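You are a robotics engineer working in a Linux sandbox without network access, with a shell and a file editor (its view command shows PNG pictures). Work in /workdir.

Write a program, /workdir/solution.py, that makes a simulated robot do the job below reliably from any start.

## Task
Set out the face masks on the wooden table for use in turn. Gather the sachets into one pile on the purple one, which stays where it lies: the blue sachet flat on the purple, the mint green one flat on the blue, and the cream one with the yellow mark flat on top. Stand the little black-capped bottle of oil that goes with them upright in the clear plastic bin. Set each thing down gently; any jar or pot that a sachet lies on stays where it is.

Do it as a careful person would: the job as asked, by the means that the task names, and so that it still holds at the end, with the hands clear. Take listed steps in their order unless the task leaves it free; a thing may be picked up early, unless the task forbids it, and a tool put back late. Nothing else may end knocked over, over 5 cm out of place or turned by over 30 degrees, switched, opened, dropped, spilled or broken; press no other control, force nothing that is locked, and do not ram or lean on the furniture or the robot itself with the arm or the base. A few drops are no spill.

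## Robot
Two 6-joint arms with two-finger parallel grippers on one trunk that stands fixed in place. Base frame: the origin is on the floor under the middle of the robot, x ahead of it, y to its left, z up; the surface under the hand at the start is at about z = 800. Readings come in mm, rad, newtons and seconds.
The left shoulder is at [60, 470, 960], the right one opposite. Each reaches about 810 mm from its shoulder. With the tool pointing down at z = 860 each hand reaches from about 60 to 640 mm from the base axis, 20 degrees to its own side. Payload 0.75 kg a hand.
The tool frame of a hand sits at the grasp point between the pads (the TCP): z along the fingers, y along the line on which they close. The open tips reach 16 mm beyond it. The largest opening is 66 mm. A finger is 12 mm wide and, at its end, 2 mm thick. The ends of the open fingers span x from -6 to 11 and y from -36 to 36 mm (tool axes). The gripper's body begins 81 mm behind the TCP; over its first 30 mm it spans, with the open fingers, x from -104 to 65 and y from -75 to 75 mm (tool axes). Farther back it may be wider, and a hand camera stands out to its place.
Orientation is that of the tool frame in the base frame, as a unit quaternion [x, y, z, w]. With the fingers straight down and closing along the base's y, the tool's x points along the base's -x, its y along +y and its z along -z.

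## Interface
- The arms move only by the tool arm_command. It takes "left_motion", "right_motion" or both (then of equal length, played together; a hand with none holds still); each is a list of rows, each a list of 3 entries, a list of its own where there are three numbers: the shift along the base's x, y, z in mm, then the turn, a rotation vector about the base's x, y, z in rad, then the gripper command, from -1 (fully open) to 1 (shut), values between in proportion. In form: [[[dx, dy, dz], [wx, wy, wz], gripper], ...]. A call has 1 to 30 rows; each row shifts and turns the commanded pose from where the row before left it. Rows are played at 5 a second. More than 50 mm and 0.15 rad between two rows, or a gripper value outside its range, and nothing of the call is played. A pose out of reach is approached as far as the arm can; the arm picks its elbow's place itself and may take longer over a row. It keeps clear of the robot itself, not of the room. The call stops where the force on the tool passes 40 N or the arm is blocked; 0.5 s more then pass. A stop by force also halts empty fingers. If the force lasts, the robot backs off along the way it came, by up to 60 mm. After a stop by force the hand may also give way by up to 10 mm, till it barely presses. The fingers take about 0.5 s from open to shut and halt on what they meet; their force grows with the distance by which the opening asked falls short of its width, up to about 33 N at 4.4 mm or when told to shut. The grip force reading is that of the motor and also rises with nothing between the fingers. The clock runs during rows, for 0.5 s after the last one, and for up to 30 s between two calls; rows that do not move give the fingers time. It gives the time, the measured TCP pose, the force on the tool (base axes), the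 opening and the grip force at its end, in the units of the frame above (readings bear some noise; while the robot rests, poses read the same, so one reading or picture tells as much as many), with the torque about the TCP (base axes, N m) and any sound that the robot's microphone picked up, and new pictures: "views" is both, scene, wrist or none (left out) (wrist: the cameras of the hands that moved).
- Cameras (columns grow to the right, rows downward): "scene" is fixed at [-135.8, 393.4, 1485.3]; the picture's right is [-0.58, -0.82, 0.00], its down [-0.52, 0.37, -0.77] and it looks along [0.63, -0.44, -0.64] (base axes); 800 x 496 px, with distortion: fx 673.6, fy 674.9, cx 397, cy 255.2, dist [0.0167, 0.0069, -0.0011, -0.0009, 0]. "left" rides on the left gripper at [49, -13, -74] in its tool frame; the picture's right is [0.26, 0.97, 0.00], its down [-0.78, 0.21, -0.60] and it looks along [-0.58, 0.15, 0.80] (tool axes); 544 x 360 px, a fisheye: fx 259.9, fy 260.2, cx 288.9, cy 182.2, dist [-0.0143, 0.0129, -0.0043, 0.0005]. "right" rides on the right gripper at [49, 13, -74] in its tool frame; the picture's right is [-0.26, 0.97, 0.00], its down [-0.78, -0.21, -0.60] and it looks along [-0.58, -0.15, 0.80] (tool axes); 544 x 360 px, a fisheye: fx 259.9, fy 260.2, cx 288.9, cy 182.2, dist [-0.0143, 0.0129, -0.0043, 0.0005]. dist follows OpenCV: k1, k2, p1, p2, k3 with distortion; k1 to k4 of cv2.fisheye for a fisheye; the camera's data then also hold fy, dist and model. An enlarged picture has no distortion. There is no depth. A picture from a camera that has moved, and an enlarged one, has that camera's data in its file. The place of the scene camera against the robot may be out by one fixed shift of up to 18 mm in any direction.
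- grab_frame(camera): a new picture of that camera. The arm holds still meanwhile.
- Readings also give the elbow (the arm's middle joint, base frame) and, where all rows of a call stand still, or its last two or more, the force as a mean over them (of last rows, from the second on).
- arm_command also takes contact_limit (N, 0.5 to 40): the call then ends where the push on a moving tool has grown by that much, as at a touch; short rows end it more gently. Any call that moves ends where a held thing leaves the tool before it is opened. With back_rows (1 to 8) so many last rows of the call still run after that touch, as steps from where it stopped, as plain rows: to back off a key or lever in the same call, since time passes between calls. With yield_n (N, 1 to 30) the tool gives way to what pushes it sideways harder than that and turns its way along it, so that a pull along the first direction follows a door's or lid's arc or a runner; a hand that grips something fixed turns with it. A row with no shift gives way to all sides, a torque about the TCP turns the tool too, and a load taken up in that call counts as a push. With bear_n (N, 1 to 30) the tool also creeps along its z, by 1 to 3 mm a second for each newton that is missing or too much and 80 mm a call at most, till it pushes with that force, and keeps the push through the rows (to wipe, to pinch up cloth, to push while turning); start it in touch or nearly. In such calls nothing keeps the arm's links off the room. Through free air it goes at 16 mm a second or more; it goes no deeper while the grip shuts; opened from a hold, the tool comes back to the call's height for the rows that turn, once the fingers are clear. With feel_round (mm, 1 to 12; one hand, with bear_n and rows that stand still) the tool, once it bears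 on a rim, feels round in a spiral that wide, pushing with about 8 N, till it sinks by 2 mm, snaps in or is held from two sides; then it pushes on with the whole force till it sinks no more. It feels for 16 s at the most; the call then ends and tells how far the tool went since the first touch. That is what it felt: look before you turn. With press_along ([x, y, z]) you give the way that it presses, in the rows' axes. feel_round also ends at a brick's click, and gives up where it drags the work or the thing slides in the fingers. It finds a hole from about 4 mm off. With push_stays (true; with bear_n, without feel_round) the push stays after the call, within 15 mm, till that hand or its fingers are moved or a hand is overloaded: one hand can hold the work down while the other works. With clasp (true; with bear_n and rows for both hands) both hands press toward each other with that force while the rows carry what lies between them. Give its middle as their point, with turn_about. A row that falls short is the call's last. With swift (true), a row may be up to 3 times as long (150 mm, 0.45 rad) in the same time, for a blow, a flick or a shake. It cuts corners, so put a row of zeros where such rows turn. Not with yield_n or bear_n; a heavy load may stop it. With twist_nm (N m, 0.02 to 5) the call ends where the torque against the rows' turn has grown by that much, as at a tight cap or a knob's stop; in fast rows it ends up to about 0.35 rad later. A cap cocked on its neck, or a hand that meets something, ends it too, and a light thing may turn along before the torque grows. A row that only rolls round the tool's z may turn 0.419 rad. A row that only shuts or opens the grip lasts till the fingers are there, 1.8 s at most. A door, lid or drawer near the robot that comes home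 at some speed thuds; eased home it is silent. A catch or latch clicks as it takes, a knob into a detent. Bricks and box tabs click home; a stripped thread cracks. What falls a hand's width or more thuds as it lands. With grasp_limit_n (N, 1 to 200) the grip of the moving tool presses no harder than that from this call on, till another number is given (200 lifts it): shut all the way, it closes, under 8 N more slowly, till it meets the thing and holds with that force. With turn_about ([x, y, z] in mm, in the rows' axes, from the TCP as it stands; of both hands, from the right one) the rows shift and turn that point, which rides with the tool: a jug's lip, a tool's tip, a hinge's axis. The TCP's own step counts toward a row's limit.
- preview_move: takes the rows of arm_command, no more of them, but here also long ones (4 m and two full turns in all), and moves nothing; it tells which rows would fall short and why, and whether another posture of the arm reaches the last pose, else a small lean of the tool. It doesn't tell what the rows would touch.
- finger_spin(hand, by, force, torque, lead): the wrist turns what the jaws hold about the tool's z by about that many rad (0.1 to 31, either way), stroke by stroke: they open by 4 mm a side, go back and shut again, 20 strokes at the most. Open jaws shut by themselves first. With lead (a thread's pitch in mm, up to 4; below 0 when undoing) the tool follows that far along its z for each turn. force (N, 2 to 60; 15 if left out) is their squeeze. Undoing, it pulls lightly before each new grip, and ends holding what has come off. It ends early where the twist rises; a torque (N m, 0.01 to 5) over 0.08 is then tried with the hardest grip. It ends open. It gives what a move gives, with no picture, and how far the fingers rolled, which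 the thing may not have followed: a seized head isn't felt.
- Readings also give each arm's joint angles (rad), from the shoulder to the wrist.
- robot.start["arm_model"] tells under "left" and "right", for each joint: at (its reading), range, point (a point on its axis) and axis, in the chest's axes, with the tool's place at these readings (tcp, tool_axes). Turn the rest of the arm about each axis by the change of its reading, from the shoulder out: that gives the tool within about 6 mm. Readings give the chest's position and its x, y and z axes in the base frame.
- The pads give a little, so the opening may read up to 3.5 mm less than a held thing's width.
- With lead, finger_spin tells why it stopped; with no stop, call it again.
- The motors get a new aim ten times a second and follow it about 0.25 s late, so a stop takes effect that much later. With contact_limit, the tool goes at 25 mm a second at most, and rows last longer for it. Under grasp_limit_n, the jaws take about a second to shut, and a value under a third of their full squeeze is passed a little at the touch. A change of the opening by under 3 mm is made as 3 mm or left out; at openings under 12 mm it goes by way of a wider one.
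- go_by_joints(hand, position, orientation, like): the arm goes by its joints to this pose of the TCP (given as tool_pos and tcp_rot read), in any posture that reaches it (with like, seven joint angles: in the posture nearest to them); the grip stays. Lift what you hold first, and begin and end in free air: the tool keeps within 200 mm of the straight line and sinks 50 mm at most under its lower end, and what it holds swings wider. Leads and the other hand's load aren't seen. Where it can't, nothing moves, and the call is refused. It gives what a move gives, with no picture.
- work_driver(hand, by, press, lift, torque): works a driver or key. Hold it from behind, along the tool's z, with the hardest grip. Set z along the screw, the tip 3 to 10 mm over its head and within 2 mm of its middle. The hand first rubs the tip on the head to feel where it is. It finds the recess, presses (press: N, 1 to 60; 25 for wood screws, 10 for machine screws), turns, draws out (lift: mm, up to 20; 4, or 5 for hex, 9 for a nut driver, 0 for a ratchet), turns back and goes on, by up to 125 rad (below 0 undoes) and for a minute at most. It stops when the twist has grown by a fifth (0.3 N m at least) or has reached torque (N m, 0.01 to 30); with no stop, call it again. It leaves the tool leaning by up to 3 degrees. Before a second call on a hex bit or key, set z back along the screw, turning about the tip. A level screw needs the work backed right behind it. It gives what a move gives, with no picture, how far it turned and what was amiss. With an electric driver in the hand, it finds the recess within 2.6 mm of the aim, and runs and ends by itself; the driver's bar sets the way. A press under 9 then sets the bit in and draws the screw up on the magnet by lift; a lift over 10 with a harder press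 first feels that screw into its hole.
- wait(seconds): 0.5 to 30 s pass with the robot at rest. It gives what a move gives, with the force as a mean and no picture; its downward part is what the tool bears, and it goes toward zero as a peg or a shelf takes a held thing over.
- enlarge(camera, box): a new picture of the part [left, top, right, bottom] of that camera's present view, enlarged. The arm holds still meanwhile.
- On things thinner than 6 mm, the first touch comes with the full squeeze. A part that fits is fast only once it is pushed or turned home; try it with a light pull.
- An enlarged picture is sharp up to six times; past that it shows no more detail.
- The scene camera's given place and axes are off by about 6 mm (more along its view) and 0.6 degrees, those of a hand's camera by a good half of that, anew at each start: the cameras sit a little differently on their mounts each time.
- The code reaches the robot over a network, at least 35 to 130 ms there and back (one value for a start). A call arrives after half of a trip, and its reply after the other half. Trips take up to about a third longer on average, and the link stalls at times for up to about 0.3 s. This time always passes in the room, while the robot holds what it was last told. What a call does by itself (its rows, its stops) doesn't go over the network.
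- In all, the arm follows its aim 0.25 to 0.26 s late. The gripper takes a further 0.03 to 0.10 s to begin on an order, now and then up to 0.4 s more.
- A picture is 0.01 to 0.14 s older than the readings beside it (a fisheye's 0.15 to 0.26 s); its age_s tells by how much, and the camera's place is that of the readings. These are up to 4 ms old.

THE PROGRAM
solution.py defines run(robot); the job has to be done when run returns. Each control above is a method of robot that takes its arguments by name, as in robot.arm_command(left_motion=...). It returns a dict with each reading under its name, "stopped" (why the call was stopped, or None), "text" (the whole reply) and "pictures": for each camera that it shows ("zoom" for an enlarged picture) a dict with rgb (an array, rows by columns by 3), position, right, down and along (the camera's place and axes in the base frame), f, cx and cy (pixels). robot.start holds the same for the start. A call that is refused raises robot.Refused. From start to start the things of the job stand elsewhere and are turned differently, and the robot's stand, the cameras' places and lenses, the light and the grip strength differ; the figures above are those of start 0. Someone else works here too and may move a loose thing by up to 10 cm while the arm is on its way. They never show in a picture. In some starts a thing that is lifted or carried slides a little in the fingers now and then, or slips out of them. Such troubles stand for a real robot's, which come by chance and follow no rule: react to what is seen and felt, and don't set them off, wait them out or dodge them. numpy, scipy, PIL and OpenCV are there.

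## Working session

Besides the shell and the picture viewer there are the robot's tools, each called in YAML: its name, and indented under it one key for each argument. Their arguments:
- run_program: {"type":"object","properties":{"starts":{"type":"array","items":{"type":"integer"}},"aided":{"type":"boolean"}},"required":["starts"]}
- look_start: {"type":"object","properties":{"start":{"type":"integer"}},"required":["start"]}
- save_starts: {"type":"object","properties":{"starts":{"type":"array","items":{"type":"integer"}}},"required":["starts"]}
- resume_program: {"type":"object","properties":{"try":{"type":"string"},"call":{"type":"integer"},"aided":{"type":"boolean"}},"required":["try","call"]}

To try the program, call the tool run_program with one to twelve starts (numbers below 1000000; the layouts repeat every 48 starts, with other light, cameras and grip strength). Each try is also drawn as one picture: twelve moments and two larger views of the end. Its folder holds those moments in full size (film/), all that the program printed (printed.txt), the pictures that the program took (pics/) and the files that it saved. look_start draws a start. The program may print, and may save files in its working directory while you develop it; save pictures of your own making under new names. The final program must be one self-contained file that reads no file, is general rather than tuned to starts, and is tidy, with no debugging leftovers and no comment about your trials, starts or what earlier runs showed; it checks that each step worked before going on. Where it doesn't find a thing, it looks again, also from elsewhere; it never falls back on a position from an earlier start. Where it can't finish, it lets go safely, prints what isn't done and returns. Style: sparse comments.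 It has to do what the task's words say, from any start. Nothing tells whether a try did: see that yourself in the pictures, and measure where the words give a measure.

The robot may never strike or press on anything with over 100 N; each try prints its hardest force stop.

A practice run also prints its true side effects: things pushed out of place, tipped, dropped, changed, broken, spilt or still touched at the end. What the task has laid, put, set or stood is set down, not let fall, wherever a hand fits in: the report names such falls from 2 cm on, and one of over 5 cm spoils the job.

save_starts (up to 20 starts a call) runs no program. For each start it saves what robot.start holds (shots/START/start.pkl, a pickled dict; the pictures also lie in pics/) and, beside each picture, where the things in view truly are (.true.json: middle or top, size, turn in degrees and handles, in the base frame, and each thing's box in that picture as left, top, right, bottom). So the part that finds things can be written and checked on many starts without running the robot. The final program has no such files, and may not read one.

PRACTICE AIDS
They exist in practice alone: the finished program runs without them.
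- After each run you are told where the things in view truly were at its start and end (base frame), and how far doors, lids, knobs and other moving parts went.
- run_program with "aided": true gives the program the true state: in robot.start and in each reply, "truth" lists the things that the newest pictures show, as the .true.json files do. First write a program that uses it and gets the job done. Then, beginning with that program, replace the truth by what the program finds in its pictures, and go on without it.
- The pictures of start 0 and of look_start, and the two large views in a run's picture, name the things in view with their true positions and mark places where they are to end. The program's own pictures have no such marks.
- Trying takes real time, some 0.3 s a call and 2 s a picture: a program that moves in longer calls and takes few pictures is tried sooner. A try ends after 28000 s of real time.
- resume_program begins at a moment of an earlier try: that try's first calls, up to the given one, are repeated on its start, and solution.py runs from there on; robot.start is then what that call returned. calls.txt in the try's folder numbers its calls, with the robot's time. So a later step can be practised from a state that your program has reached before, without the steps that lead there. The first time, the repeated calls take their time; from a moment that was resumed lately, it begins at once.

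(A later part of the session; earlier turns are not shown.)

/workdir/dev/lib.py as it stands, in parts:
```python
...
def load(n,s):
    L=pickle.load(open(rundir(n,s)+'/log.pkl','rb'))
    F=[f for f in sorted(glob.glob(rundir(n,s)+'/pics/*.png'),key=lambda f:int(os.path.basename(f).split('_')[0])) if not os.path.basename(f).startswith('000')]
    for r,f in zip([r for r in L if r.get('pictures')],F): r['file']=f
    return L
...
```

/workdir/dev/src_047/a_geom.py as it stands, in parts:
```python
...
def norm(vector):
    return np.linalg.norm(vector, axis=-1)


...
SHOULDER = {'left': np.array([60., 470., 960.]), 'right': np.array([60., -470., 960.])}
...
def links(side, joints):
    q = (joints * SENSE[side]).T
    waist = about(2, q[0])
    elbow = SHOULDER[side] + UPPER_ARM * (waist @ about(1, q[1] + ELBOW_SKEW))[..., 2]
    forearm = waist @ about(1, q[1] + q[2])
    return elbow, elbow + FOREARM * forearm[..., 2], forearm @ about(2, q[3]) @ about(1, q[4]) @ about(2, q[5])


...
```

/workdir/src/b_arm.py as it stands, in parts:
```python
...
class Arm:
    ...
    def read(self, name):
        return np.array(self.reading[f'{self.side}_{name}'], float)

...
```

run_program:
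  starts: [5039,5025,5033,5037,5047,5056,5072,5075]
  aided: true

```text
start 5039: the program ran to its end; ended at 246 s after 125 calls; force stops 5, the hardest at 40 N; side effects: oil bottle tipped; picture: runs/057_start5039/film.png
truly, at the start (base frame, mm): oil dropper bottle middle [350.0, 182.0, 840.0], turned -90.0 degrees; clear organiser bin top [454.0, -113.0, 803.0], turned 76.0 degrees; face mask sachet middle [320.0, 42.0, 897.0], turned -90.0 degrees; face mask sachet middle [515.0, 195.0, 802.0], turned -64.0 degrees; face mask sachet middle [530.0, 392.0, 855.0], turned -90.0 degrees; face mask sachet middle [330.0, 322.0, 855.0], turned -90.0 degrees; cotton bud pot middle [320.0, 42.0, 847.0], turned -90.0 degrees; lid middle [350.0, 182.0, 874.0], turned -90.0 degrees; clear organiser bin middle [454.0, -113.0, 837.0], turned 76.0 degrees; clay mask jar middle [330.0, 322.0, 825.0], turned -90.0 degrees
truly, at the end (base frame, mm): oil dropper bottle middle [275.0, -106.0, 815.0], turned 136.0 degrees; clear organiser bin top [454.0, -113.0, 803.0], turned 76.0 degrees; face mask sachet middle [320.0, 42.0, 897.0], turned -90.0 degrees; face mask sachet middle [515.0, 195.0, 802.0], turned -64.0 degrees; face mask sachet middle [530.0, 392.0, 855.0], turned -90.0 degrees; face mask sachet middle [330.0, 322.0, 855.0], turned -90.0 degrees
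views 8s:0.90 [S [345. 180.] err [-5. -2.  0.] #32] 
TOPPLE 52 s:0.00 g1:0.56L g3:0.62L s:0.65 [L64 [395. 221.] err [-3. -4.  0.] #66] 
bottle l p-18 s:0.72 s:0.70 w30.1 Setback: the left arm stopped: stopped in row 3 (left hand): the force on the tool passed its limit at 40 N (the readings are from after the stop); the commanded pose is now the measured one
@83 Setback: the left arm stopped: stopped in row 3 (left hand): the force on the tool passed its limit at 40 N (the readings are from after the stop); the commanded pose is now the measured one
@90 Setback: the left arm stopped: stopped in row 3 (left hand): the force on the tool passed its limit at 40 N (the readings are from after the stop); the commanded pose is now the measured one
@97 w30.1 dz3 Setback: the left arm stopped: out of reach
@116 Not done: bottle
M244

start 5025: the program ran to its end; ended at 625 s after 348 calls; force stops 0; side effects: oil bottle tipped; picture: runs/057_start5025/film.png
truly, at the start (base frame, mm): oil dropper bottle middle [400.0, 1.0, 840.0], turned -90.0 degrees; clear organiser bin top [520.0, -190.0, 803.0], turned -1.0 degrees; face mask sachet middle [370.0, -139.0, 897.0], turned -90.0 degrees; face mask sachet middle [635.0, 62.0, 802.0], turned -57.0 degrees; face mask sachet middle [580.0, 211.0, 855.0], turned -90.0 degrees; face mask sachet middle [380.0, 141.0, 855.0], turned -90.0 degrees; cotton bud pot middle [370.0, -139.0, 847.0], turned -90.0 degrees; lid middle [400.0, 1.0, 874.0], turned -90.0 degrees; clay mask jar middle [380.0, 141.0, 825.0], turned -90.0 degrees; clear organiser bin middle [520.0, -190.0, 837.0], turned -1.0 degrees; face cream jar middle [580.0, 211.0, 825.0], turned -90.0 degrees
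truly, at the end (base frame, mm): oil dropper bottle middle [452.0, -82.0, 816.0], turned 92.0 degrees; clear organiser bin top [520.0, -190.0, 803.0], turned -1.0 degrees; face mask sachet middle [370.0, -139.0, 897.0], turned -90.0 degrees; face mask sachet middle [635.0, 62.0, 802.0], turned -57.0 degrees; face mask sachet middle [580.0, 211.0, 855.0], turned -90.0 degrees; face mask sachet middle [380.0, 141.0, 855.0], turned -90.0 degrees
views 5s:0.83 [S [400.  -2.] err [ 0. -4.  0.] #22] Setback: the right arm cannot take up a planned pose
@25 s:0.00 g1:0.44S g1:0.45L g1:0.49L g1:0.48L g1:0.44L g1:0.69L g3:0.52L s:0.05 g1:0.50S g3:0.33S g1:0.54S g3:0.13S g1:0.56S g3:0.31L g1:0.66L g3:0.49L s:0.77 [L0 [455. -82.] err [ 3. -0.  0.] #127] Setback: there is no way to take the bottle to the bin
@127 s:0.12 g1:0.44L g1:0.46S g1:0.47L g1:0.47S g1:0.42S g1:0.69L g3:0.51L s:0.05 g1:0.51S g3:0.31S g1:0.55S g3:0.13S g1:0.54S g3:0.32L g1:0.65L g3:0.50L s:0.09 g1:0.61S g3:0.72L s:0.69 [L0 [460. -85.] err [ 8. -3.  0.] #241] Setback: there is no way to take the bottle to the bin
@241 s:0.11 g1:0.43L g1:0.48S g1:0.47L g1:0.46S g1:0.46S g1:0.68L g3:0.51L s:0.05 g1:0.49S g1:0.55S g3:0.13S g1:0.53S g3:0.31L g1:0.64L g3:0.50L s:0.09 g1:0.62S g3:0.72L s:0.71 [L16 [456. -91.] err [ 4. -9.  0.] #346] Setback: there is no way to take the bottle to the bin
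@346 Not done: bottle
M252

start 5033: the program ran to its end; ended at 702 s after 348 calls; force stops 0; side effects: oil bottle/cap on the floor; oil bottle broken; spilled 28 ml or g; oil bottle/cap was pushed out of place; something was spilt; picture: runs/057_start5033/film.png
truly, at the start (base frame, mm): oil dropper bottle middle [383.0, -60.0, 840.0], turned -90.0 degrees; clear organiser bin top [526.0, -259.0, 803.0], turned -158.0 degrees; face mask sachet middle [353.0, -200.0, 897.0], turned -90.0 degrees; face mask sachet middle [586.0, -9.0, 802.0], turned -142.0 degrees; face mask sachet middle [563.0, 150.0, 855.0], turned -90.0 degrees; face mask sachet middle [363.0, 80.0, 855.0], turned -90.0 degrees; lid middle [383.0, -60.0, 874.0], turned -90.0 degrees; cotton bud pot middle [353.0, -200.0, 847.0], turned -90.0 degrees; clear organiser bin middle [526.0, -259.0, 837.0], turned -158.0 degrees
truly, at the end (base frame, mm): oil dropper bottle middle [8138.0, -7309.0, -60010.0], turned 72.0 degrees; clear organiser bin top [526.0, -259.0, 803.0], turned -158.0 degrees; face mask sachet middle [353.0, -200.0, 897.0], turned -90.0 degrees; face mask sachet middle [586.0, -9.0, 802.0], turned -142.0 degrees; face mask sachet middle [563.0, 150.0, 855.0], turned -90.0 degrees; face mask sachet middle [363.0, 80.0, 855.0], turned -90.0 degrees; cotton bud pot middle [353.0, -200.0, 847.0], turned -90.0 degrees; dial middle [0.0, -770.0, 868.0], turned to 0.0 degrees (shut 0.0, open 355.0)
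truly, parts that move: dial turns from 0 (shut) to 355 (open) degrees: 0 at the start, 0 to 0 on the way, 0 at the end
views 6s:0.82 [S [388. -65.] err [ 4. -5.  0.] #25] 
TOPPLE 122 s:0.00 g1:0.49L g1:0.48L g1:0.36L g1:0.55L g3:0.40S s:0.02 g1:0.45S g1:0.45S g1:0.47S g1:0.45S g1:0.51L g3:0.30S g1:0.51S g3:0.24L g1:0.45S g1:0.48S g1:0.29L Setback: the bottle is not to be seen
@120 g1:0.49L g1:0.49L g1:0.43S g1:0.36L g1:0.57S g3:0.30S g1:0.45S g1:0.45S g1:0.47S g1:0.49S g1:0.50L g1:0.49S g1:0.45S g1:0.45S g1:0.29L Setback: the bottle is not to be seen
@186 g1:0.49L g1:0.47L g1:0.45S g1:0.34L g1:0.56S g3:0.32S g1:0.50S g3:0.18S g1:0.45S g1:0.48L g1:0.42L g1:0.47S g1:0.51S g3:0.24L g1:0.46S g1:0.42L g1:0.29L Setback: the bottle is not to be seen
@272 g1:0.51L g3:0.23L g1:0.52L g3:0.23L g1:0.45S g1:0.48S g1:0.43L g1:0.49S g1:0.48S g1:0.50L g1:0.46S g1:0.48S g1:0.49S g1:0.42S g1:0.45S g1:0.29L Setback: the bottle is not to be seen
@347 Not done: bottle
M250

start 5037: the program ran to its end; ended at 455 s after 243 calls; force stops 0; side effects: oil bottle tipped; picture: runs/057_start5037/film.png
truly, at the start (base frame, mm): oil dropper bottle middle [350.0, 25.0, 840.0], turned -90.0 degrees; clear organiser bin top [480.0, -165.0, 803.0], turned 0.0 degrees; face mask sachet middle [320.0, -115.0, 897.0], turned -90.0 degrees; face mask sachet middle [585.0, 68.0, 802.0], turned -155.0 degrees; face mask sachet middle [530.0, 235.0, 855.0], turned -90.0 degrees; face mask sachet middle [330.0, 165.0, 855.0], turned -90.0 degrees; lid middle [350.0, 25.0, 874.0], turned -90.0 degrees; clay mask jar middle [330.0, 165.0, 825.0], turned -90.0 degrees; cotton bud pot middle [320.0, -115.0, 847.0], turned -90.0 degrees; clear organiser bin middle [480.0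, -165.0, 837.0], turned 0.0 degrees
truly, at the end (base frame, mm): oil dropper bottle middle [388.0, -37.0, 816.0], turned 61.0 degrees; clear organiser bin top [480.0, -165.0, 803.0], turned 0.0 degrees; face mask sachet middle [320.0, -115.0, 897.0], turned -90.0 degrees; face mask sachet middle [585.0, 68.0, 802.0], turned -155.0 degrees; face mask sachet middle [530.0, 235.0, 855.0], turned -90.0 degrees; face mask sachet middle [330.0, 165.0, 855.0], turned -90.0 degrees
views 5s:0.85 [S [345.  25.] err [-5.  0.  0.] #22] 
TOPPLE 330 s:0.00 g1:0.47L g1:0.79L g3:0.75L s:0.77 [L336 [382. -36.] err [-6.  1.  0.] #62] Setback: there is no way to take the bottle to the bin
@62 s:0.23 g1:0.40L g1:0.65S g3:0.35L g1:0.54L g3:0.35S g1:0.50S g3:0.45S s:0.00 g1:0.42S g1:0.69S g3:0.76L s:0.72 [L336 [384. -36.] err [-4.  1.  0.] #136] Setback: there is no way to take the bottle to the bin
@136 s:0.25 g1:0.45L g1:0.58S g3:0.34L g1:0.55L g3:0.34L g1:0.42L g1:0.50L g1:0.68S g3:0.75L s:0.72 [L328 [386. -36.] err [-2.  1.  0.] #198] Setback: there is no way to take the bottle to the bin
@198 s:0.27 g1:0.44L g1:0.66S g3:0.33L g1:0.75L g3:0.75L s:0.76 [L336 [384. -36.] err [-4.  1.  0.] #242] Setback: there is no way to take the bottle to the bin
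@242 Not done: bottle
M252

start 5047: the program ran to its end; ended at 962 s after 474 calls; force stops 0; side effects: oil bottle tipped; picture: runs/057_start5047/film.png
truly, at the start (base frame, mm): oil dropper bottle middle [284.0, -60.0, 840.0], turned -90.0 degrees; clear organiser bin top [432.0, -244.0, 803.0], turned -65.0 degrees; face mask sachet middle [254.0, -200.0, 897.0], turned -90.0 degrees; face mask sachet middle [414.0, -50.0, 802.0], turned 0.0 degrees; face mask sachet middle [464.0, 150.0, 855.0], turned -90.0 degrees; face mask sachet middle [264.0, 80.0, 855.0], turned -90.0 degrees; lid middle [284.0, -60.0, 874.0], turned -90.0 degrees; face cream jar middle [464.0, 150.0, 825.0], turned -90.0 degrees; cotton bud pot middle [254.0, -200.0, 847.0], turned -90.0 degrees; clear organiser bin middle [432.0, -244.0, 837.0], turned -65.0 degrees
truly, at the end (base frame, mm): clear organiser bin top [432.0, -244.0, 803.0], turned -65.0 degrees; face mask sachet middle [254.0, -200.0, 897.0], turned -90.0 degrees; face mask sachet middle [414.0, -50.0, 802.0], turned 0.0 degrees; face mask sachet middle [464.0, 150.0, 855.0], turned -90.0 degrees; face mask sachet middle [264.0, 80.0, 855.0], turned -90.0 degrees; cotton bud pot middle [254.0, -200.0, 847.0], turned -90.0 degrees; clear organiser bin middle [432.0, -244.0, 837.0], turned -65.0 degrees
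views 9s:0.84 [S [292. -62.] err [ 8. -2.  0.] #35] 
TOPPLE 212 s:0.00 g1:0.56S g3:0.41S s:0.48 g1:0.54S g3:0.36S g1:0.52S g3:0.22L g1:0.48L g1:0.43L g1:0.40S g1:0.48S g1:0.44L g1:0.48L g1:0.59S g3:0.33L g1:0.33L g1:0.35L g1:0.37L Setback: the bottle is not to be seen
@140 g1:0.55S g3:0.39L g1:0.54S g3:0.46S s:0.48 g1:0.51S g3:0.35S g1:0.49L g1:0.42S g1:0.48S g1:0.41S g1:0.46S g1:0.46L g1:0.52L g3:0.23L g1:0.58S g3:0.32L g1:0.36S g1:0.29L g1:0.37L Setback: the bottle is not to be seen
@251 g1:0.55S g3:0.45S s:0.54 g1:0.48S g1:0.54S g3:0.39L g1:0.56L g3:0.24L g1:0.43S g1:0.46S g1:0.36S g1:0.47S g1:0.46L g1:0.43S g1:0.61S g3:0.34L g1:0.34S g1:0.30L g1:0.34L Setback: the bottle is not to be seen
@351 g1:0.55S g3:0.45S s:0.54 g1:0.55S g3:0.36S g1:0.51S g3:0.39L g1:0.50S g3:0.27L g1:0.45S g1:0.53S g3:0.14L g1:0.30L g1:0.45L g1:0.45L g1:0.49L g1:0.59S g3:0.33L g1:0.34L g1:0.30L g1:0.37L Setback: the bottle is not to be seen
@473 Not done: bottle
M255

start 5056: the program ran to its end; ended at 436 s after 209 calls; force stops 0; side effects: none; picture: runs/057_start5056/film.png
truly, at the start (base frame, mm): oil dropper bottle middle [400.0, 70.0, 840.0], turned -90.0 degrees; clear organiser bin top [505.0, -180.0, 803.0], turned -177.0 degrees; face mask sachet middle [370.0, -70.0, 897.0], turned -90.0 degrees; face mask sachet middle [561.0, 46.0, 802.0], turned 44.0 degrees; face mask sachet middle [580.0, 280.0, 855.0], turned -90.0 degrees; face mask sachet middle [380.0, 210.0, 855.0], turned -90.0 degrees; cotton bud pot middle [370.0, -70.0, 847.0], turned -90.0 degrees; lid middle [400.0, 70.0, 874.0], turned -90.0 degrees; clear organiser bin middle [505.0, -180.0, 837.0], turned -177.0 degrees; clay mask jar middle [380.0, 210.0, 825.0], turned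 -90.0 degrees; face cream jar middle [580.0, 280.0, 825.0], turned -90.0 degrees
truly, at the end (base frame, mm): oil dropper bottle middle [509.0, -177.0, 843.0], turned 107.0 degrees; clear organiser bin top [505.0, -180.0, 803.0], turned -177.0 degrees; face mask sachet middle [370.0, -71.0, 894.0]; face mask sachet middle [561.0, 46.0, 802.0], turned 44.0 degrees; face mask sachet middle [580.0, 280.0, 855.0], turned -90.0 degrees; face mask sachet middle [380.0, 210.0, 855.0], turned -90.0 degrees; clay mask jar middle [380.0, 210.0, 825.0], turned -90.0 degrees; dial middle [-50.0, -720.0, 868.0], turned to 0.0 degrees (shut 0.0, open 355.0)
truly, parts that move: dial turns from 0 (shut) to 355 (open) degrees: 0 at the start, 0 to 0 on the way, 0 at the end
views 5s:0.76 [S [400.  70.] err [0. 0. 0.] #22] 
TOPPLE 303 s:0.00 g1:0.64L g3:0.66L s:0.64 [L304 [462.  34.] err [1. 0. 0.] #58] 
bottle l p-18 s:0.74 s:0.72 w29.9 w29.7 dz-2 s:0.83 [L176 [365.  63.] err [1. 2. 1.] #95] 
bottle l p-18 s:0.82 s:0.81 w30.1 w30.1 dz0 s:0.70 [L136 [316.  48.] err [ 5. -1.  1.] #133] 
bottle l p32 s:0.80 s:0.79 w30.1 w30.1 dz-5 s:0.87 [S [318.  35.] err [2. 3. 0.] #170] 
bottle r p85 s:0.91 s:0.83 w30.1 w29.9 dz10 s:0.85 [S [ 512. -172.] err [ 4.  4. -3.] #208] Done: the sachets are piled and the bottle stands in the bin.
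M251

start 5072: the program ran to its end; ended at 347 s after 164 calls; force stops 0; side effects: none; picture: runs/057_start5072/film.png
truly, at the start (base frame, mm): oil dropper bottle middle [400.0, 110.0, 840.0], turned -90.0 degrees; clear organiser bin top [511.0, -128.0, 803.0], turned 2.0 degrees; face mask sachet middle [370.0, -30.0, 897.0], turned -90.0 degrees; face mask sachet middle [608.0, 88.0, 802.0], turned -169.0 degrees; face mask sachet middle [580.0, 320.0, 855.0], turned -90.0 degrees; face mask sachet middle [380.0, 250.0, 855.0], turned -90.0 degrees; clay mask jar middle [380.0, 250.0, 825.0], turned -90.0 degrees; lid middle [400.0, 110.0, 874.0], turned -90.0 degrees; cotton bud pot middle [370.0, -30.0, 847.0], turned -90.0 degrees; face cream jar middle [580.0, 320.0, 825.0], turned -90.0 degrees; clear organiser bin middle [511.0, -128.0, 837.0], turned 2.0 degrees
truly, at the end (base frame, mm): oil dropper bottle middle [517.0, -130.0, 843.0], turned 83.0 degrees; clear organiser bin top [511.0, -128.0, 803.0], turned 2.0 degrees; face mask sachet middle [370.0, -30.0, 897.0], turned -90.0 degrees; face mask sachet middle [608.0, 88.0, 802.0], turned -169.0 degrees; face mask sachet middle [580.0, 320.0, 855.0], turned -90.0 degrees; face mask sachet middle [380.0, 250.0, 855.0], turned -90.0 degrees
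views 5s:0.89 [S [400. 110.] err [0. 0. 0.] #23] 
TOPPLE 39 s:0.00 g1:0.56L g3:0.67L s:0.79 [L32 [449. 159.] err [4. 2. 0.] #57] 
bottle l p-18 s:0.82 s:0.72 w30.8 w30.4 dz-0 s:0.74 [L136 [326.  78.] err [ 4. -1.  1.] #92] 
bottle l p32 s:0.81 s:0.80 w30.4 w30.4 dz5 s:0.90 [S [320. 108.] err [1. 2. 0.] #130] 
bottle r p72 s:0.83 s:0.73 w30.4 w30.4 dz27 s:0.84 [S [ 522. -125.] err [ 6.  5. -3.] #163] Done: the sachets are piled and the bottle stands in the bin.
M248

start 5075: the program ran to its end; ended at 412 s after 219 calls; force stops 0; side effects: none; picture: runs/057_start5075/film.png
truly, at the start (base frame, mm): oil dropper bottle middle [283.0, -10.0, 840.0], turned -90.0 degrees; clear organiser bin top [419.0, -242.0, 803.0], turned 93.0 degrees; face mask sachet middle [253.0, -150.0, 897.0], turned -90.0 degrees; face mask sachet middle [476.0, -7.0, 802.0], turned -95.0 degrees; face mask sachet middle [463.0, 200.0, 855.0], turned -90.0 degrees; face mask sachet middle [263.0, 130.0, 855.0], turned -90.0 degrees; lid middle [283.0, -10.0, 874.0], turned -90.0 degrees; cotton bud pot middle [253.0, -150.0, 847.0], turned -90.0 degrees; clay mask jar middle [263.0, 130.0, 825.0], turned -90.0 degrees; clear organiser bin middle [419.0, -242.0, 837.0], turned 93.0 degrees; face cream jar middle [463.0, 200.0, 825.0], turned -90.0 degrees
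truly, at the end (base frame, mm): oil dropper bottle middle [421.0, -241.0, 843.0], turned 92.0 degrees; clear organiser bin top [419.0, -242.0, 803.0], turned 93.0 degrees; face mask sachet middle [253.0, -150.0, 897.0], turned -90.0 degrees; face mask sachet middle [476.0, -7.0, 802.0], turned -95.0 degrees; face mask sachet middle [463.0, 200.0, 855.0], turned -90.0 degrees; face mask sachet middle [263.0, 130.0, 855.0], turned -90.0 degrees; lid middle [421.0, -241.0, 877.0], turned 92.0 degrees; clear organiser bin middle [419.0, -242.0, 837.0], turned 93.0 degrees
views 7s:0.82 [S [280. -10.] err [-3.  0.  0.] #29] 
TOPPLE 263 s:0.00 g1:0.44S g1:0.66L g3:0.54L s:0.67 [L272 [369. -65.] err [-1.  3.  0.] #65] 
bottle l p-18 s:0.57 s:0.50 w30.7 w30.2 dz-1 s:0.48 g1:0.65L g3:0.59L s:0.56 g1:0.48L g1:0.55L g3:0.30L g1:0.50S g3:0.65L s:0.63 [L184 [263.  -5.] err [6. 4. 0.] #147] 
bottle r p32 s:0.61 s:0.54 w30.2 w30.2 dz-4 s:0.85 [S [305.  -8.] err [1. 0. 0.] #183] 
bottle r p85 s:0.82 s:0.87 w29.9 w29.9 dz-3 s:0.83 [S [ 425. -240.] err [ 4.  1. -3.] #218] Done: the sachets are piled and the bottle stands in the bin.
M248
```

```bash
cd /workdir; cat dev/calls.py; python dev/calls.py 57 5039 74 118 left 2>&1 | cut -c1-220
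```

```text
exec(open('/workdir/dev/lib.py').read())
n,s,a,b=map(int,sys.argv[1:5]); sd=sys.argv[5]
for r in load(n,s):
    if a<=r['n']<=b and sd+'_tool_pos' in r:
        M=r['kw'].get(sd+'_motion',[]); R=Rotation.from_quat(r[sd+'_tcp_rot']).as_matrix()
        print(r['n'],r['call'][:4],len(M),'t%.1f'%r['time'],np.round(r[sd+'_tool_pos']),'p%d'%np.degrees(np.arcsin(-R[2,2])),'F',np.round(r[sd+'_ft_force']),'w',r[sd+'_width'],r[sd+'_finger_force'],np.round(np.sum([x[0] for x in M],0)) if M else '',(r['stopped'] or '')[:70],*[l[:90] for l in r['text'].split('\n') if 'sound' in l or 'hear' in l])
74 arm_ 4 t158.0 [395. 221. 820.] p73 F [-4.  4.  5.] w 37.8 0.0 [0. 0. 0.] 
75 arm_ 4 t159.7 [394. 221. 819.] p73 F [-10.   9.   4.] w 30.1 27.1 [0. 0. 0.] 
76 wait 0 t160.8 [394. 221. 819.] p73 F [-9.  8.  4.] w 30.1 26.9  
77 arm_ 18 t165.0 [396. 218. 978.] p72 F [ -1.   1. -10.] w 30.1 26.7 [  1.  -0. 179.] 
78 arm_ 30 t171.7 [288. -37. 983.] p69 F [-8. 23. -6.] w 30.1 26.3 [-109. -260.   -9.] 
79 arm_ 6 t173.5 [269. -87. 983.] p70 F [-10.  29.  -9.] w 30.1 25.3 [-19. -47.   0.] 
80 wait 0 t174.7 [269. -87. 984.] p70 F [-9. 28. -9.] w 30.1 26.2  
82 arm_ 11 t177.8 [ 284. -128.  914.] p70 F [-11.  36.  -6.] w 30.1 26.2 [ 17. -41. -69.] 
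83 arm_ 3 t179.3 [ 282. -128.  906.] p70 F [-9. 29. -6.] w 30.1 26.4 [-1. -0. 19.] stopped in row 3 (left hand): the force on the tool passed its limit a
84 arm_ 10 t181.0 [ 283. -127.  952.] p70 F [-6. 19. -2.] w 30.1 25.5 [ 0.  0. 97.] 
85 go_b 0 t183.8 [ 276. -108.  928.] p72 F [  8. -26.  -1.] w 30.1 26.5  
86 arm_ 3 t185.0 [269. -86. 981.] p70 F [ 10. -33.   5.] w 30.1 25.7 [-7. 23. 50.] 
87 wait 0 t186.2 [269. -86. 981.] p70 F [ 1. -3. -6.] w 30.1 26.7  
89 arm_ 11 t189.3 [ 285. -128.  910.] p70 F [-11.  35.  -6.] w 30.1 26.7 [ 17. -45. -90.] 
90 arm_ 3 t190.5 [ 284. -128.  906.] p70 F [-10.  32.  -6.] w 30.1 26.3 [-1. -1. 16.] stopped in row 3 (left hand): the force on the tool passed its limit a
91 arm_ 10 t192.1 [ 284. -127.  952.] p70 F [-3.  9.  1.] w 30.1 26.0 [ 0.  0. 97.] 
92 go_b 0 t195.5 [ 277. -106.  927.] p73 F [-8. 23. -7.] w 30.1 26.3  stopped (left hand): the force on the tool passed its limit at 40 N (t
93 arm_ 3 t196.8 [272. -86. 963.] p71 F [ 12. -32.   5.] w 30.1 26.4 [-8. 23. 50.] 
94 wait 0 t197.9 [271. -86. 963.] p71 F [ 10. -31.   4.] w 30.1 26.4  
96 arm_ 11 t201.0 [ 285. -129.  894.] p71 F [-10.  34.  -4.] w 30.1 25.5 [ 15. -46. -90.] 
97 arm_ 3 t202.2 [ 283. -129.  875.] p72 F [-11.  34.  -4.] w 30.1 25.9 [ 1. -1. -3.] stopped in row 3 (left hand): the force on the tool passed its limit a
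98 arm_ 13 t204.1 [ 284. -129.  924.] p71 F [-2.  8.  0.] w 30.1 26.1 [  0.   0. 128.] 
99 go_b 0 t207.3 [ 276. -106.  901.] p74 F [-9. 28. -6.] w 30.1 25.6  stopped (left hand): the force on the tool passed its limit at 40 N (t
100 arm_ 6 t209.1 [271. -86. 966.] p71 F [  8. -22.  -2.] w 30.1 26.0 [-7. 24. 82.] 
101 wait 0 t210.3 [271. -86. 966.] p71 F [  8. -22.  -2.] w 30.1 26.0  
103 arm_ 11 t213.4 [ 283. -128.  893.] p71 F [-10.  35.  -4.] w 30.1 26.3 [ 14. -45. -94.] 
104 arm_ 3 t214.7 [ 283. -128.  867.] p71 F [ 12. -36.   0.] w 30.1 26.3 [ 1. -1. -5.] 
105 arm_ 3 t215.9 [ 283. -128.  862.] p71 F [ 2. -7. -2.] w 30.1 25.7 [  0.   0. -13.] 
106 arm_ 3 t217.1 [ 284. -128.  856.] p71 F [-0.  4. -1.] w 30.1 25.8 [  0.   0. -12.] 
107 arm_ 3 t218.4 [ 284. -127.  849.] p71 F [  4. -16.   3.] w 30.1 26.1 [  0.   0. -11.] 
108 arm_ 3 t219.6 [ 284. -128.  846.] p71 F [ 3. -8.  6.] w 30.1 26.4 [ -1.  -0. -11.] 
109 arm_ 3 t220.8 [ 283. -127.  835.] p71 F [-3. 10.  3.] w 30.1 26.4 [ -1.   0. -11.] 
110 arm_ 3 t222.1 [ 283. -127.  826.] p71 F [-6. 22.  3.] w 30.1 26.4 [  0.   1. -10.] 
111 arm_ 3 t223.3 [ 283. -128.  826.] p71 F [-2.  4. 11.] w 30.1 26.4 [ 0.  0. -7.] 
112 arm_ 3 t224.6 [ 284. -131.  826.] p70 F [-3.  7. 12.] w 30.1 26.3 [ 0.  0. -7.] 
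113 arm_ 3 t225.8 [ 285. -132.  826.] p70 F [-10.  30.  15.] w 30.1 26.3 [ 0.  0. -7.] 
114 arm_ 3 t227.1 [ 286. -135.  826.] p69 F [  4. -18.  23.] w 30.1 26.4 [ 0.  0. -7.] 
115 arm_ 3 t228.3 [ 287. -136.  824.] p68 F [  3. -11.  25.] w 30.1 26.4 [-1. -1. -7.] 
116 arm_ 1 t230.5 [ 287. -135.  824.] p68 F [ 2. -6.  2.] w 32.2 0.4 [0. 0. 0.] 
117 arm_ 4 t232.0 [ 287. -135.  824.] p68 F [ 1. -5.  1.] w 32.2 0.3 [0. 0. 0.] 
118 arm_ 12 t235.0 [ 269. -108.  830.] p69 F [  8. -28.  -7.] w 32.2 0.1 [-16.  17.  66.] 
```

View /workdir/runs/057_start5039/film.png

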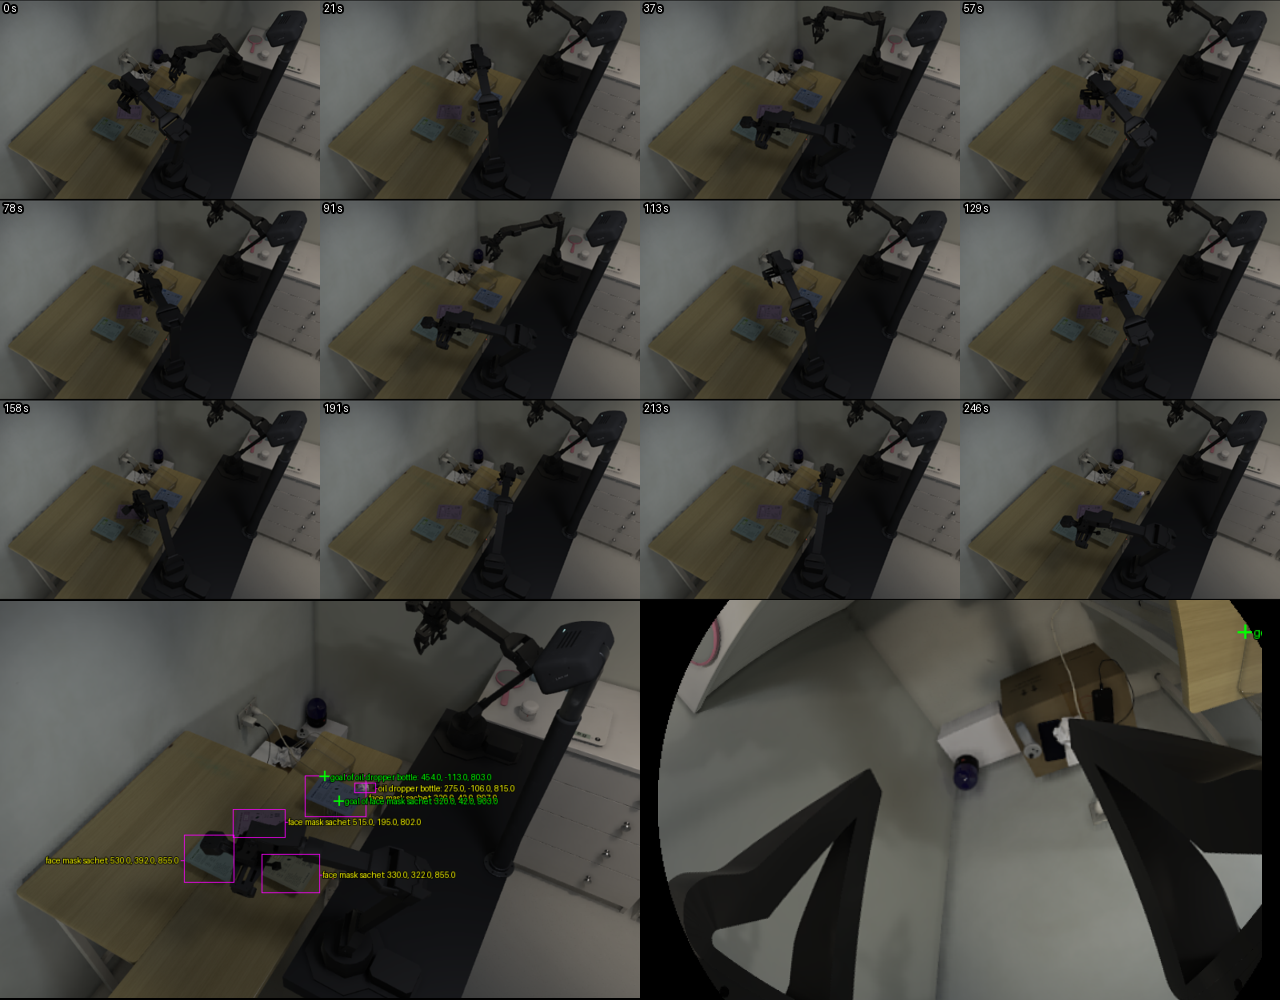

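```bash
cd /workdir; cat dev/lib.py; cat > dev/fspan.py <<'E'
exec(open('/workdir/dev/lib.py').read())
import re
R=[];S=[]
for d in sorted(glob.glob('runs/0*_start*')):
    k,s=map(int,re.findall(r'\d+',d))
    if k<33 or not os.path.exists(d+'/log.pkl'): continue
    try: L=pickle.load(open(d+'/log.pkl','rb'))
    except Exception: continue
    for r in L:
        if r['call']=='arm_command':
            sd='left' if 'left_motion' in r['kw'] else 'right'
            q=np.delete(np.array(r[sd+'_joint angles']),2)
            span=norm(links(sd,q)[1]-SHOULDER[sd]); F=norm(np.array(r[sd+'_ft_force']))
            R.append((k,s,r['n'],span,F,q[2],q[4]))
            if r['stopped'] and 'force' in r['stopped']: S.append((k,s,r['n'],round(span),round(F),round(q[4],2)))
R=np.array(R)
for a,b in zip([0,500,550,570,580,585,590,595,598,601],[500,550,570,580,585,590,595,598,601,610]):
    m=(R[:,3]>=a)&(R[:,3]<b)
    if m.any(): print(a,b,m.sum(),np.percentile(R[m,4],[50,90,99,100]).round())
print(S)
m=(R[:,3]>592)&np.isin(R[:,0],[33,35,36,40,50,56])
import collections
print(collections.Counter((int(a),int(b)%48) for a,b in R[m,:2]))
E
export OMP_NUM_THREADS=1 OPENBLAS_NUM_THREADS=1; python dev/fspan.py
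```

```text
import glob,json,pickle,time,os,sys
for f in sorted(glob.glob('/workdir/src/[a-y]_*.py')): exec(compile(open(f).read(),f,'exec'))
np.set_printoptions(suppress=True,precision=2,linewidth=170)
def name_truth(T):
    o={}; S=sorted({(tuple(t['centre']),t['yaw']) for t in T if t['name']=='face mask sachet' and 'centre' in t and 'yaw' in t})
    for c,y in S:
        n='blue' if c[2]>880 else 'purple' if c[2]<820 else 'mint' if 'cream' in o else 'cream'
        o[n]=np.array([c[0],c[1],c[2]+.5,np.radians(y+90)])
    for t in T:
        if 'centre' not in t: continue
        if t['name']=='oil dropper bottle': o['bottle']=np.array([*t['centre'],0.])
        if t['name']=='clear organiser bin': o['bin']=np.array([*t['centre'],np.radians(t['yaw']+90)])
    return o
def truth(s):
    T=[]
    for c in ['scene','left','right']: T+=[t for t in json.load(open(f'/workdir/shots/{s%48}/pics/000_{c}.true.json'))['things'] if 'centre' in t]
    return name_truth(T)
def start(s): return pickle.load(open(f'/workdir/shots/{s}/start.pkl','rb'))
def show(ims,name,cols=2,scale=1,gain=1):
    ims=[np.clip(i.astype(float)*gain,0,255).astype(np.uint8) for i in ims]
    ims=[np.dstack([i]*3) if i.ndim==2 else i for i in ims]
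    H=max(i.shape[0] for i in ims); W=max(i.shape[1] for i in ims)
    ims=[cv2.copyMakeBorder(i,0,H-i.shape[0],0,W-i.shape[1],cv2.BORDER_CONSTANT) for i in ims]
    while len(ims)%cols: ims.append(ims[0]*0)
    im=np.vstack([np.hstack(ims[i:i+cols]) for i in range(0,len(ims),cols)])
    if scale!=1: im=cv2.resize(im,None,fx=scale,fy=scale,interpolation=cv2.INTER_AREA)
    cv2.imwrite(f'/workdir/view/{name}.png',im[:,:,::-1])
def rundir(n,s): return f'/workdir/runs/{int(n):03d}_start{s}'
def load(n,s):
    L=pickle.load(open(rundir(n,s)+'/log.pkl','rb'))
    F=[f for f in sorted(glob.glob(rundir(n,s)+'/pics/*.png'),key=lambda f:int(os.path.basename(f).split('_')[0])) if not os.path.basename(f).startswith('000')]
    for r,f in zip([r for r in L if r.get('pictures')],F): r['file']=f
    return L
def pic(n,s,rec,key=None):
    key=key or list(rec['pictures'])[0]
    c=dict(rec['pictures'][key]); c['rgb']=cv2.imread(rec['file'])[:,:,::-1].copy(); return c
class FakeArm(Arm):
    def __init__(s,side,reading): s.side=side; s.reading=reading; s.wood_hues=[]
def shots_of(n,s):
    L=load(n,s); out=[]; last=None
    for i,r in enumerate(L):
        if 'left_tool_pos' in r: last=r
        if r['call'] in('grab_frame','enlarge'):
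            nx=L[i+1] if i+1<len(L) and L[i+1]['call']=='mark' else {}
            out.append((r,last,nx))
    return out
def scatter(series,title='',W=520,H=340,xl=None,yl=None):
    im=np.full((H,W,3),255,np.uint8); A=np.concatenate([np.array(p,float).reshape(-1,2) for p,c in series])
    xl=xl or (A[:,0].min(),A[:,0].max()+1e-9); yl=yl or (A[:,1].min(),A[:,1].max()+1e-9)
    f=lambda x,y:(int(40+(x-xl[0])/(xl[1]-xl[0])*(W-50)),int(H-20-(y-yl[0])/(yl[1]-yl[0])*(H-40)))
    for t in np.linspace(0,1,6):
        x=xl[0]+t*(xl[1]-xl[0]); y=yl[0]+t*(yl[1]-yl[0])
        cv2.line(im,f(x,yl[0]),f(x,yl[1]),(225,)*3); cv2.line(im,f(xl[0],y),f(xl[1],y),(225,)*3)
        cv2.putText(im,'%.3g'%x,(f(x,0)[0]-14,H-5),0,.38,(0,0,0)); cv2.putText(im,'%.3g'%y,(1,f(0,y)[1]+4),0,.38,(0,0,0))
    for p,c in series:
        for x,y in np.array(p,float).reshape(-1,2): cv2.circle(im,f(x,y),2,c,-1)
    cv2.putText(im,title,(45,14),0,.5,(0,0,0)); return im
def why(hold,way,solids):
    way=refine(way,20,.15); j,span=inverse(hold.side,*poses(hold,way))
    elbow,wrist,axes=links(hold.side,j); tcp=wrist+HAND*axes[...,2]
    finger=FINGER+np.multiply.outer(way[:,5]/2,[0,1,0])[:,None]
    fingers=np.concatenate([finger,finger*[1,-1,1]],1)@np.swapaxes(axes,1,2)+tcp[:,None]; body=BODY[hold.side]@np.swapaxes(axes,1,2)+tcp[:,None]
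    m=np.minimum(j-LOW,HIGH-j).min(0)
    return 'jump %.2f span %d q5 %.2f lim %.2f(j%d) table %d body %d fing %d arm %d'%(np.abs(np.diff(j,axis=0)).max() if len(j)>1 else 0,span.max(),j[:,4].min(),m.min(),m.argmin(),body[...,2].min()-TABLE,clearance(body,solids),clearance(fingers,solids),clearance(np.linspace(wrist,elbow,8)-40*UP,solids))
def scene(s,n='blue'):
    W=truth(s); i=ORDER.index(n)
    base=[PLATFORM,cylinder(W['bottle'],16,83),Solid(W['bin'],BIN,15.)]+[slab(W[k]) for k in ORDER[i+1:]]
    st={k:cylinder(W[k],37,W[k][2]-802.5) for k in ORDER[1:]}
    return W,base+[v for k,v in st.items() if k!=n],base+list(st.values())
def replay(n,s):
    job=Job.__new__(Job); job.world,job.shots,job.hints,job.stands,job.piled=World(),[],{},{},['purple']
    for r,last,nx in shots_of(n,s):
        sd=list(r['pictures'])[0]; arm=FakeArm(sd,last); arm.shoot=lambda: Shot(pic(n,s,r),arm)
        job.look(arm,seek=ORDER if len(job.shots)<7 else ())
        yield job,job.shots[-1],r
0 500 6304 [12. 18. 22. 28.]
500 550 4288 [12. 24. 27. 31.]
550 570 1763 [21. 27. 30. 32.]
570 580 1101 [26. 31. 32. 35.]
580 585 143 [28. 32. 34. 34.]
585 590 82 [30. 34. 35. 35.]
590 595 21 [32. 34. 37. 38.]
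595 598 13 [31. 37. 38. 38.]
598 601 2 [32. 35. 36. 36.]
601 610 9 [11. 27. 32. 32.]
[(43, 30, 231, 484, 3, np.float64(1.11)), (44, 47, 237, 560, 7, np.float64(1.28)), (57, 5039, 83, 595, 31, np.float64(1.32)), (57, 5039, 90, 595, 34, np.float64(1.31)), (57, 5039, 97, 596, 36, np.float64(1.31))]
Counter({(35, 10): 4, (36, 0): 3, (36, 43): 1, (40, 26): 1, (40, 36): 1})
```

```bash
cd /workdir; cat dev/tplan.py; echo; echo -----; cat dev/plans.py | head -50; echo ----; cat dev/tb.py | head -40; cat runs/056_start5088/printed.txt
```

```text
exec(open('/workdir/dev/lib.py').read())
from multiprocessing import Pool
_ch=cheapest
def cheapest(*a):
    global LAST
    r=_ch(*a); LAST=r; return r
def one(s):
    W=truth(s); rng=np.random.default_rng(s)
    if s>=48:
        d=rng.normal(0,6,2)
        for k in W: W[k][:2]+=d+rng.normal(0,2,2); W[k][3]+=rng.normal(0,.02)
    out='%2d'%s; t0=time.time()
    pile=W['purple'].copy()
    for i,n in enumerate(ORDER[1:]):
        base=[PLATFORM,cylinder(W['bottle'],16,83),Solid(W['bin'],BIN,15.)]+[slab(W[k]) for k in ORDER[i+2:]]
        st={k:cylinder(W[k],37,W[k][2]-802.5) for k in ORDER[1:]}
        try: g,l=plan_sachet(W[n],W[n],pile,base+[v for k,v in st.items() if k!=n],base+list(st.values()),())
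        except Trouble: out+=' | NONE'; continue
        finally: pile[2]+=5
        out+=' | %s%s f%3d h%+4d p%d/%d >%+4d a%2d p%d/%d s%2d'%(g.hold.side[0],'u' if g.hold.roll*OUTWARD[g.hold.side]<0 else 'd',round(g.angle/DEG)%180,round(wrap(W[n][3]+g.angle)/DEG),round(g.pitch/DEG),round(g.hang/DEG),round(wrap(pile[3]+l.turn)/DEG),round(abs(wrap(l.turn-g.angle,np.pi))/DEG),round(l.pitch/DEG),round(l.hang/DEG),l.slide)+' c%d%s'%(LAST[0][0],' o%d'%round(norm(l.offset))*int(norm(l.offset)>0))
        if os.environ.get('ONLY'): break
    return out+' %ds'%(time.time()-t0)
if __name__=='__main__':
    S=[int(a) for a in sys.argv[1:]] or range(48)
    with Pool(2) as p:
        for o in p.imap(one,S): print(o,flush=True)

-----
exec(open('/workdir/dev/lib.py').read())
COL={'purple':(170,80,200),'blue':(60,100,255),'mint':(80,220,160),'cream':(230,220,140),'bin':(200,200,200),'bottle':(255,60,60)}
def px(p,k): return np.round(np.stack([(520-p[...,1])*k,(800-p[...,0])*k],-1)).astype(np.int32)
def draw(s,k=.3):
    W=truth(s); im=np.full((int(760*k),int(1040*k),3),40,np.uint8)
    for n in ('bin','purple','cream','mint','blue'):
        h=BIN if n=='bin' else SACHET
        c=placed(W[n],np.array([[1,1,0],[1,-1,0],[-1,-1,0],[-1,1,0]])*h)
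        cv2.polylines(im,[px(c,k)],True,COL[n],1,cv2.LINE_AA)
        if n in ORDER[1:]: cv2.circle(im,tuple(int(v) for v in px(W[n],k)),int(37*k),COL[n],1,cv2.LINE_AA)
    cv2.circle(im,tuple(int(v) for v in px(W['bottle'],k)),int(16*k),COL['bottle'],-1,cv2.LINE_AA)
    for sd in SHOULDER: cv2.circle(im,tuple(int(v) for v in px(SHOULDER[sd],k)),5,(255,255,255),-1)
    cv2.line(im,tuple(int(v) for v in px(np.array([180,520]),k)),tuple(int(v) for v in px(np.array([180,-520]),k)),(90,90,90))
    cv2.putText(im,str(s),(4,14),0,.5,(255,255,255)); im[-1]=0; im[:,-1]=0
    return im
if __name__=='__main__':
    show([draw(s) for s in range(24)],'a',cols=5)
    show([draw(s) for s in range(24,48)],'b',cols=5)
----
exec(open('/workdir/dev/lib.py').read())
from multiprocessing import Pool
def one(s):
    W=truth(s); out='%2d'%s; t0=time.time(); rng=np.random.default_rng(s)
    sol=[PLATFORM,Solid(W['bin'],BIN,16.,True),Solid(W['purple']+[0,0,8,0],np.array([90,90,10.]),60.)]+[cylinder(W[k],37,W[k][2]-802.5) for k in ORDER[1:]]
    goal=np.r_[W['bin'][:2],803,W['bin'][3]]; spots=PLAN[::6,::6].reshape(-1,3)+TABLE*UP; spots=spots[(spots[:,0]>240)&(spots[:,0]<560)&(spots[:,1]>-200)]
    for k in range(3):
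        while True:
            foot=np.r_[W['bottle'][:2],800,0]+(k>0)*np.r_[level(rng.uniform(0,7))*rng.uniform(50,100),0]
            if k==0 or clearance(foot[:3]+[[0,0,5],[0,0,40]],sol)>22: break
        c,a=plan_bottle(foot,goal,IN_THE_BIN,sol); sp=None
        if c>22:
            c2,a2,sp=plan_relay(foot,goal,spots,sol)
            if c2<c: c,a=c2,a2
            else: sp=None
        out+=' | NONE' if a is None else ' | %s p%d c%d %s'%(a.hold.side[0],round(a.pitch/DEG),c,'' if sp is None else sp[:2])
    return out+' %ds'%(time.time()-t0)
if __name__=='__main__':
    with Pool(2) as p:
        for o in p.imap(one,[int(a) for a in sys.argv[1:]] or range(48)): print(o,flush=True)
views 5
bl lu f102 p20 w1.9/3 w1.9/4 >+6 p67/68 s0 o32 <pu0.50 w0.00?46>(10 -5 t6) 
mi lu f114 p20 w1.1/1 w1.1/1 >-65 p57/58 s0 o20 (18 -21 t2) 
cr lu f90 p20 w1.1/0 w1.1/1 >-75 p38/68 s0 (-6 1 t1) 
bottle r p72 w30.2 w30.2 dz21 Done: the sachets are piled and the bottle stands in the bin.
M244
```

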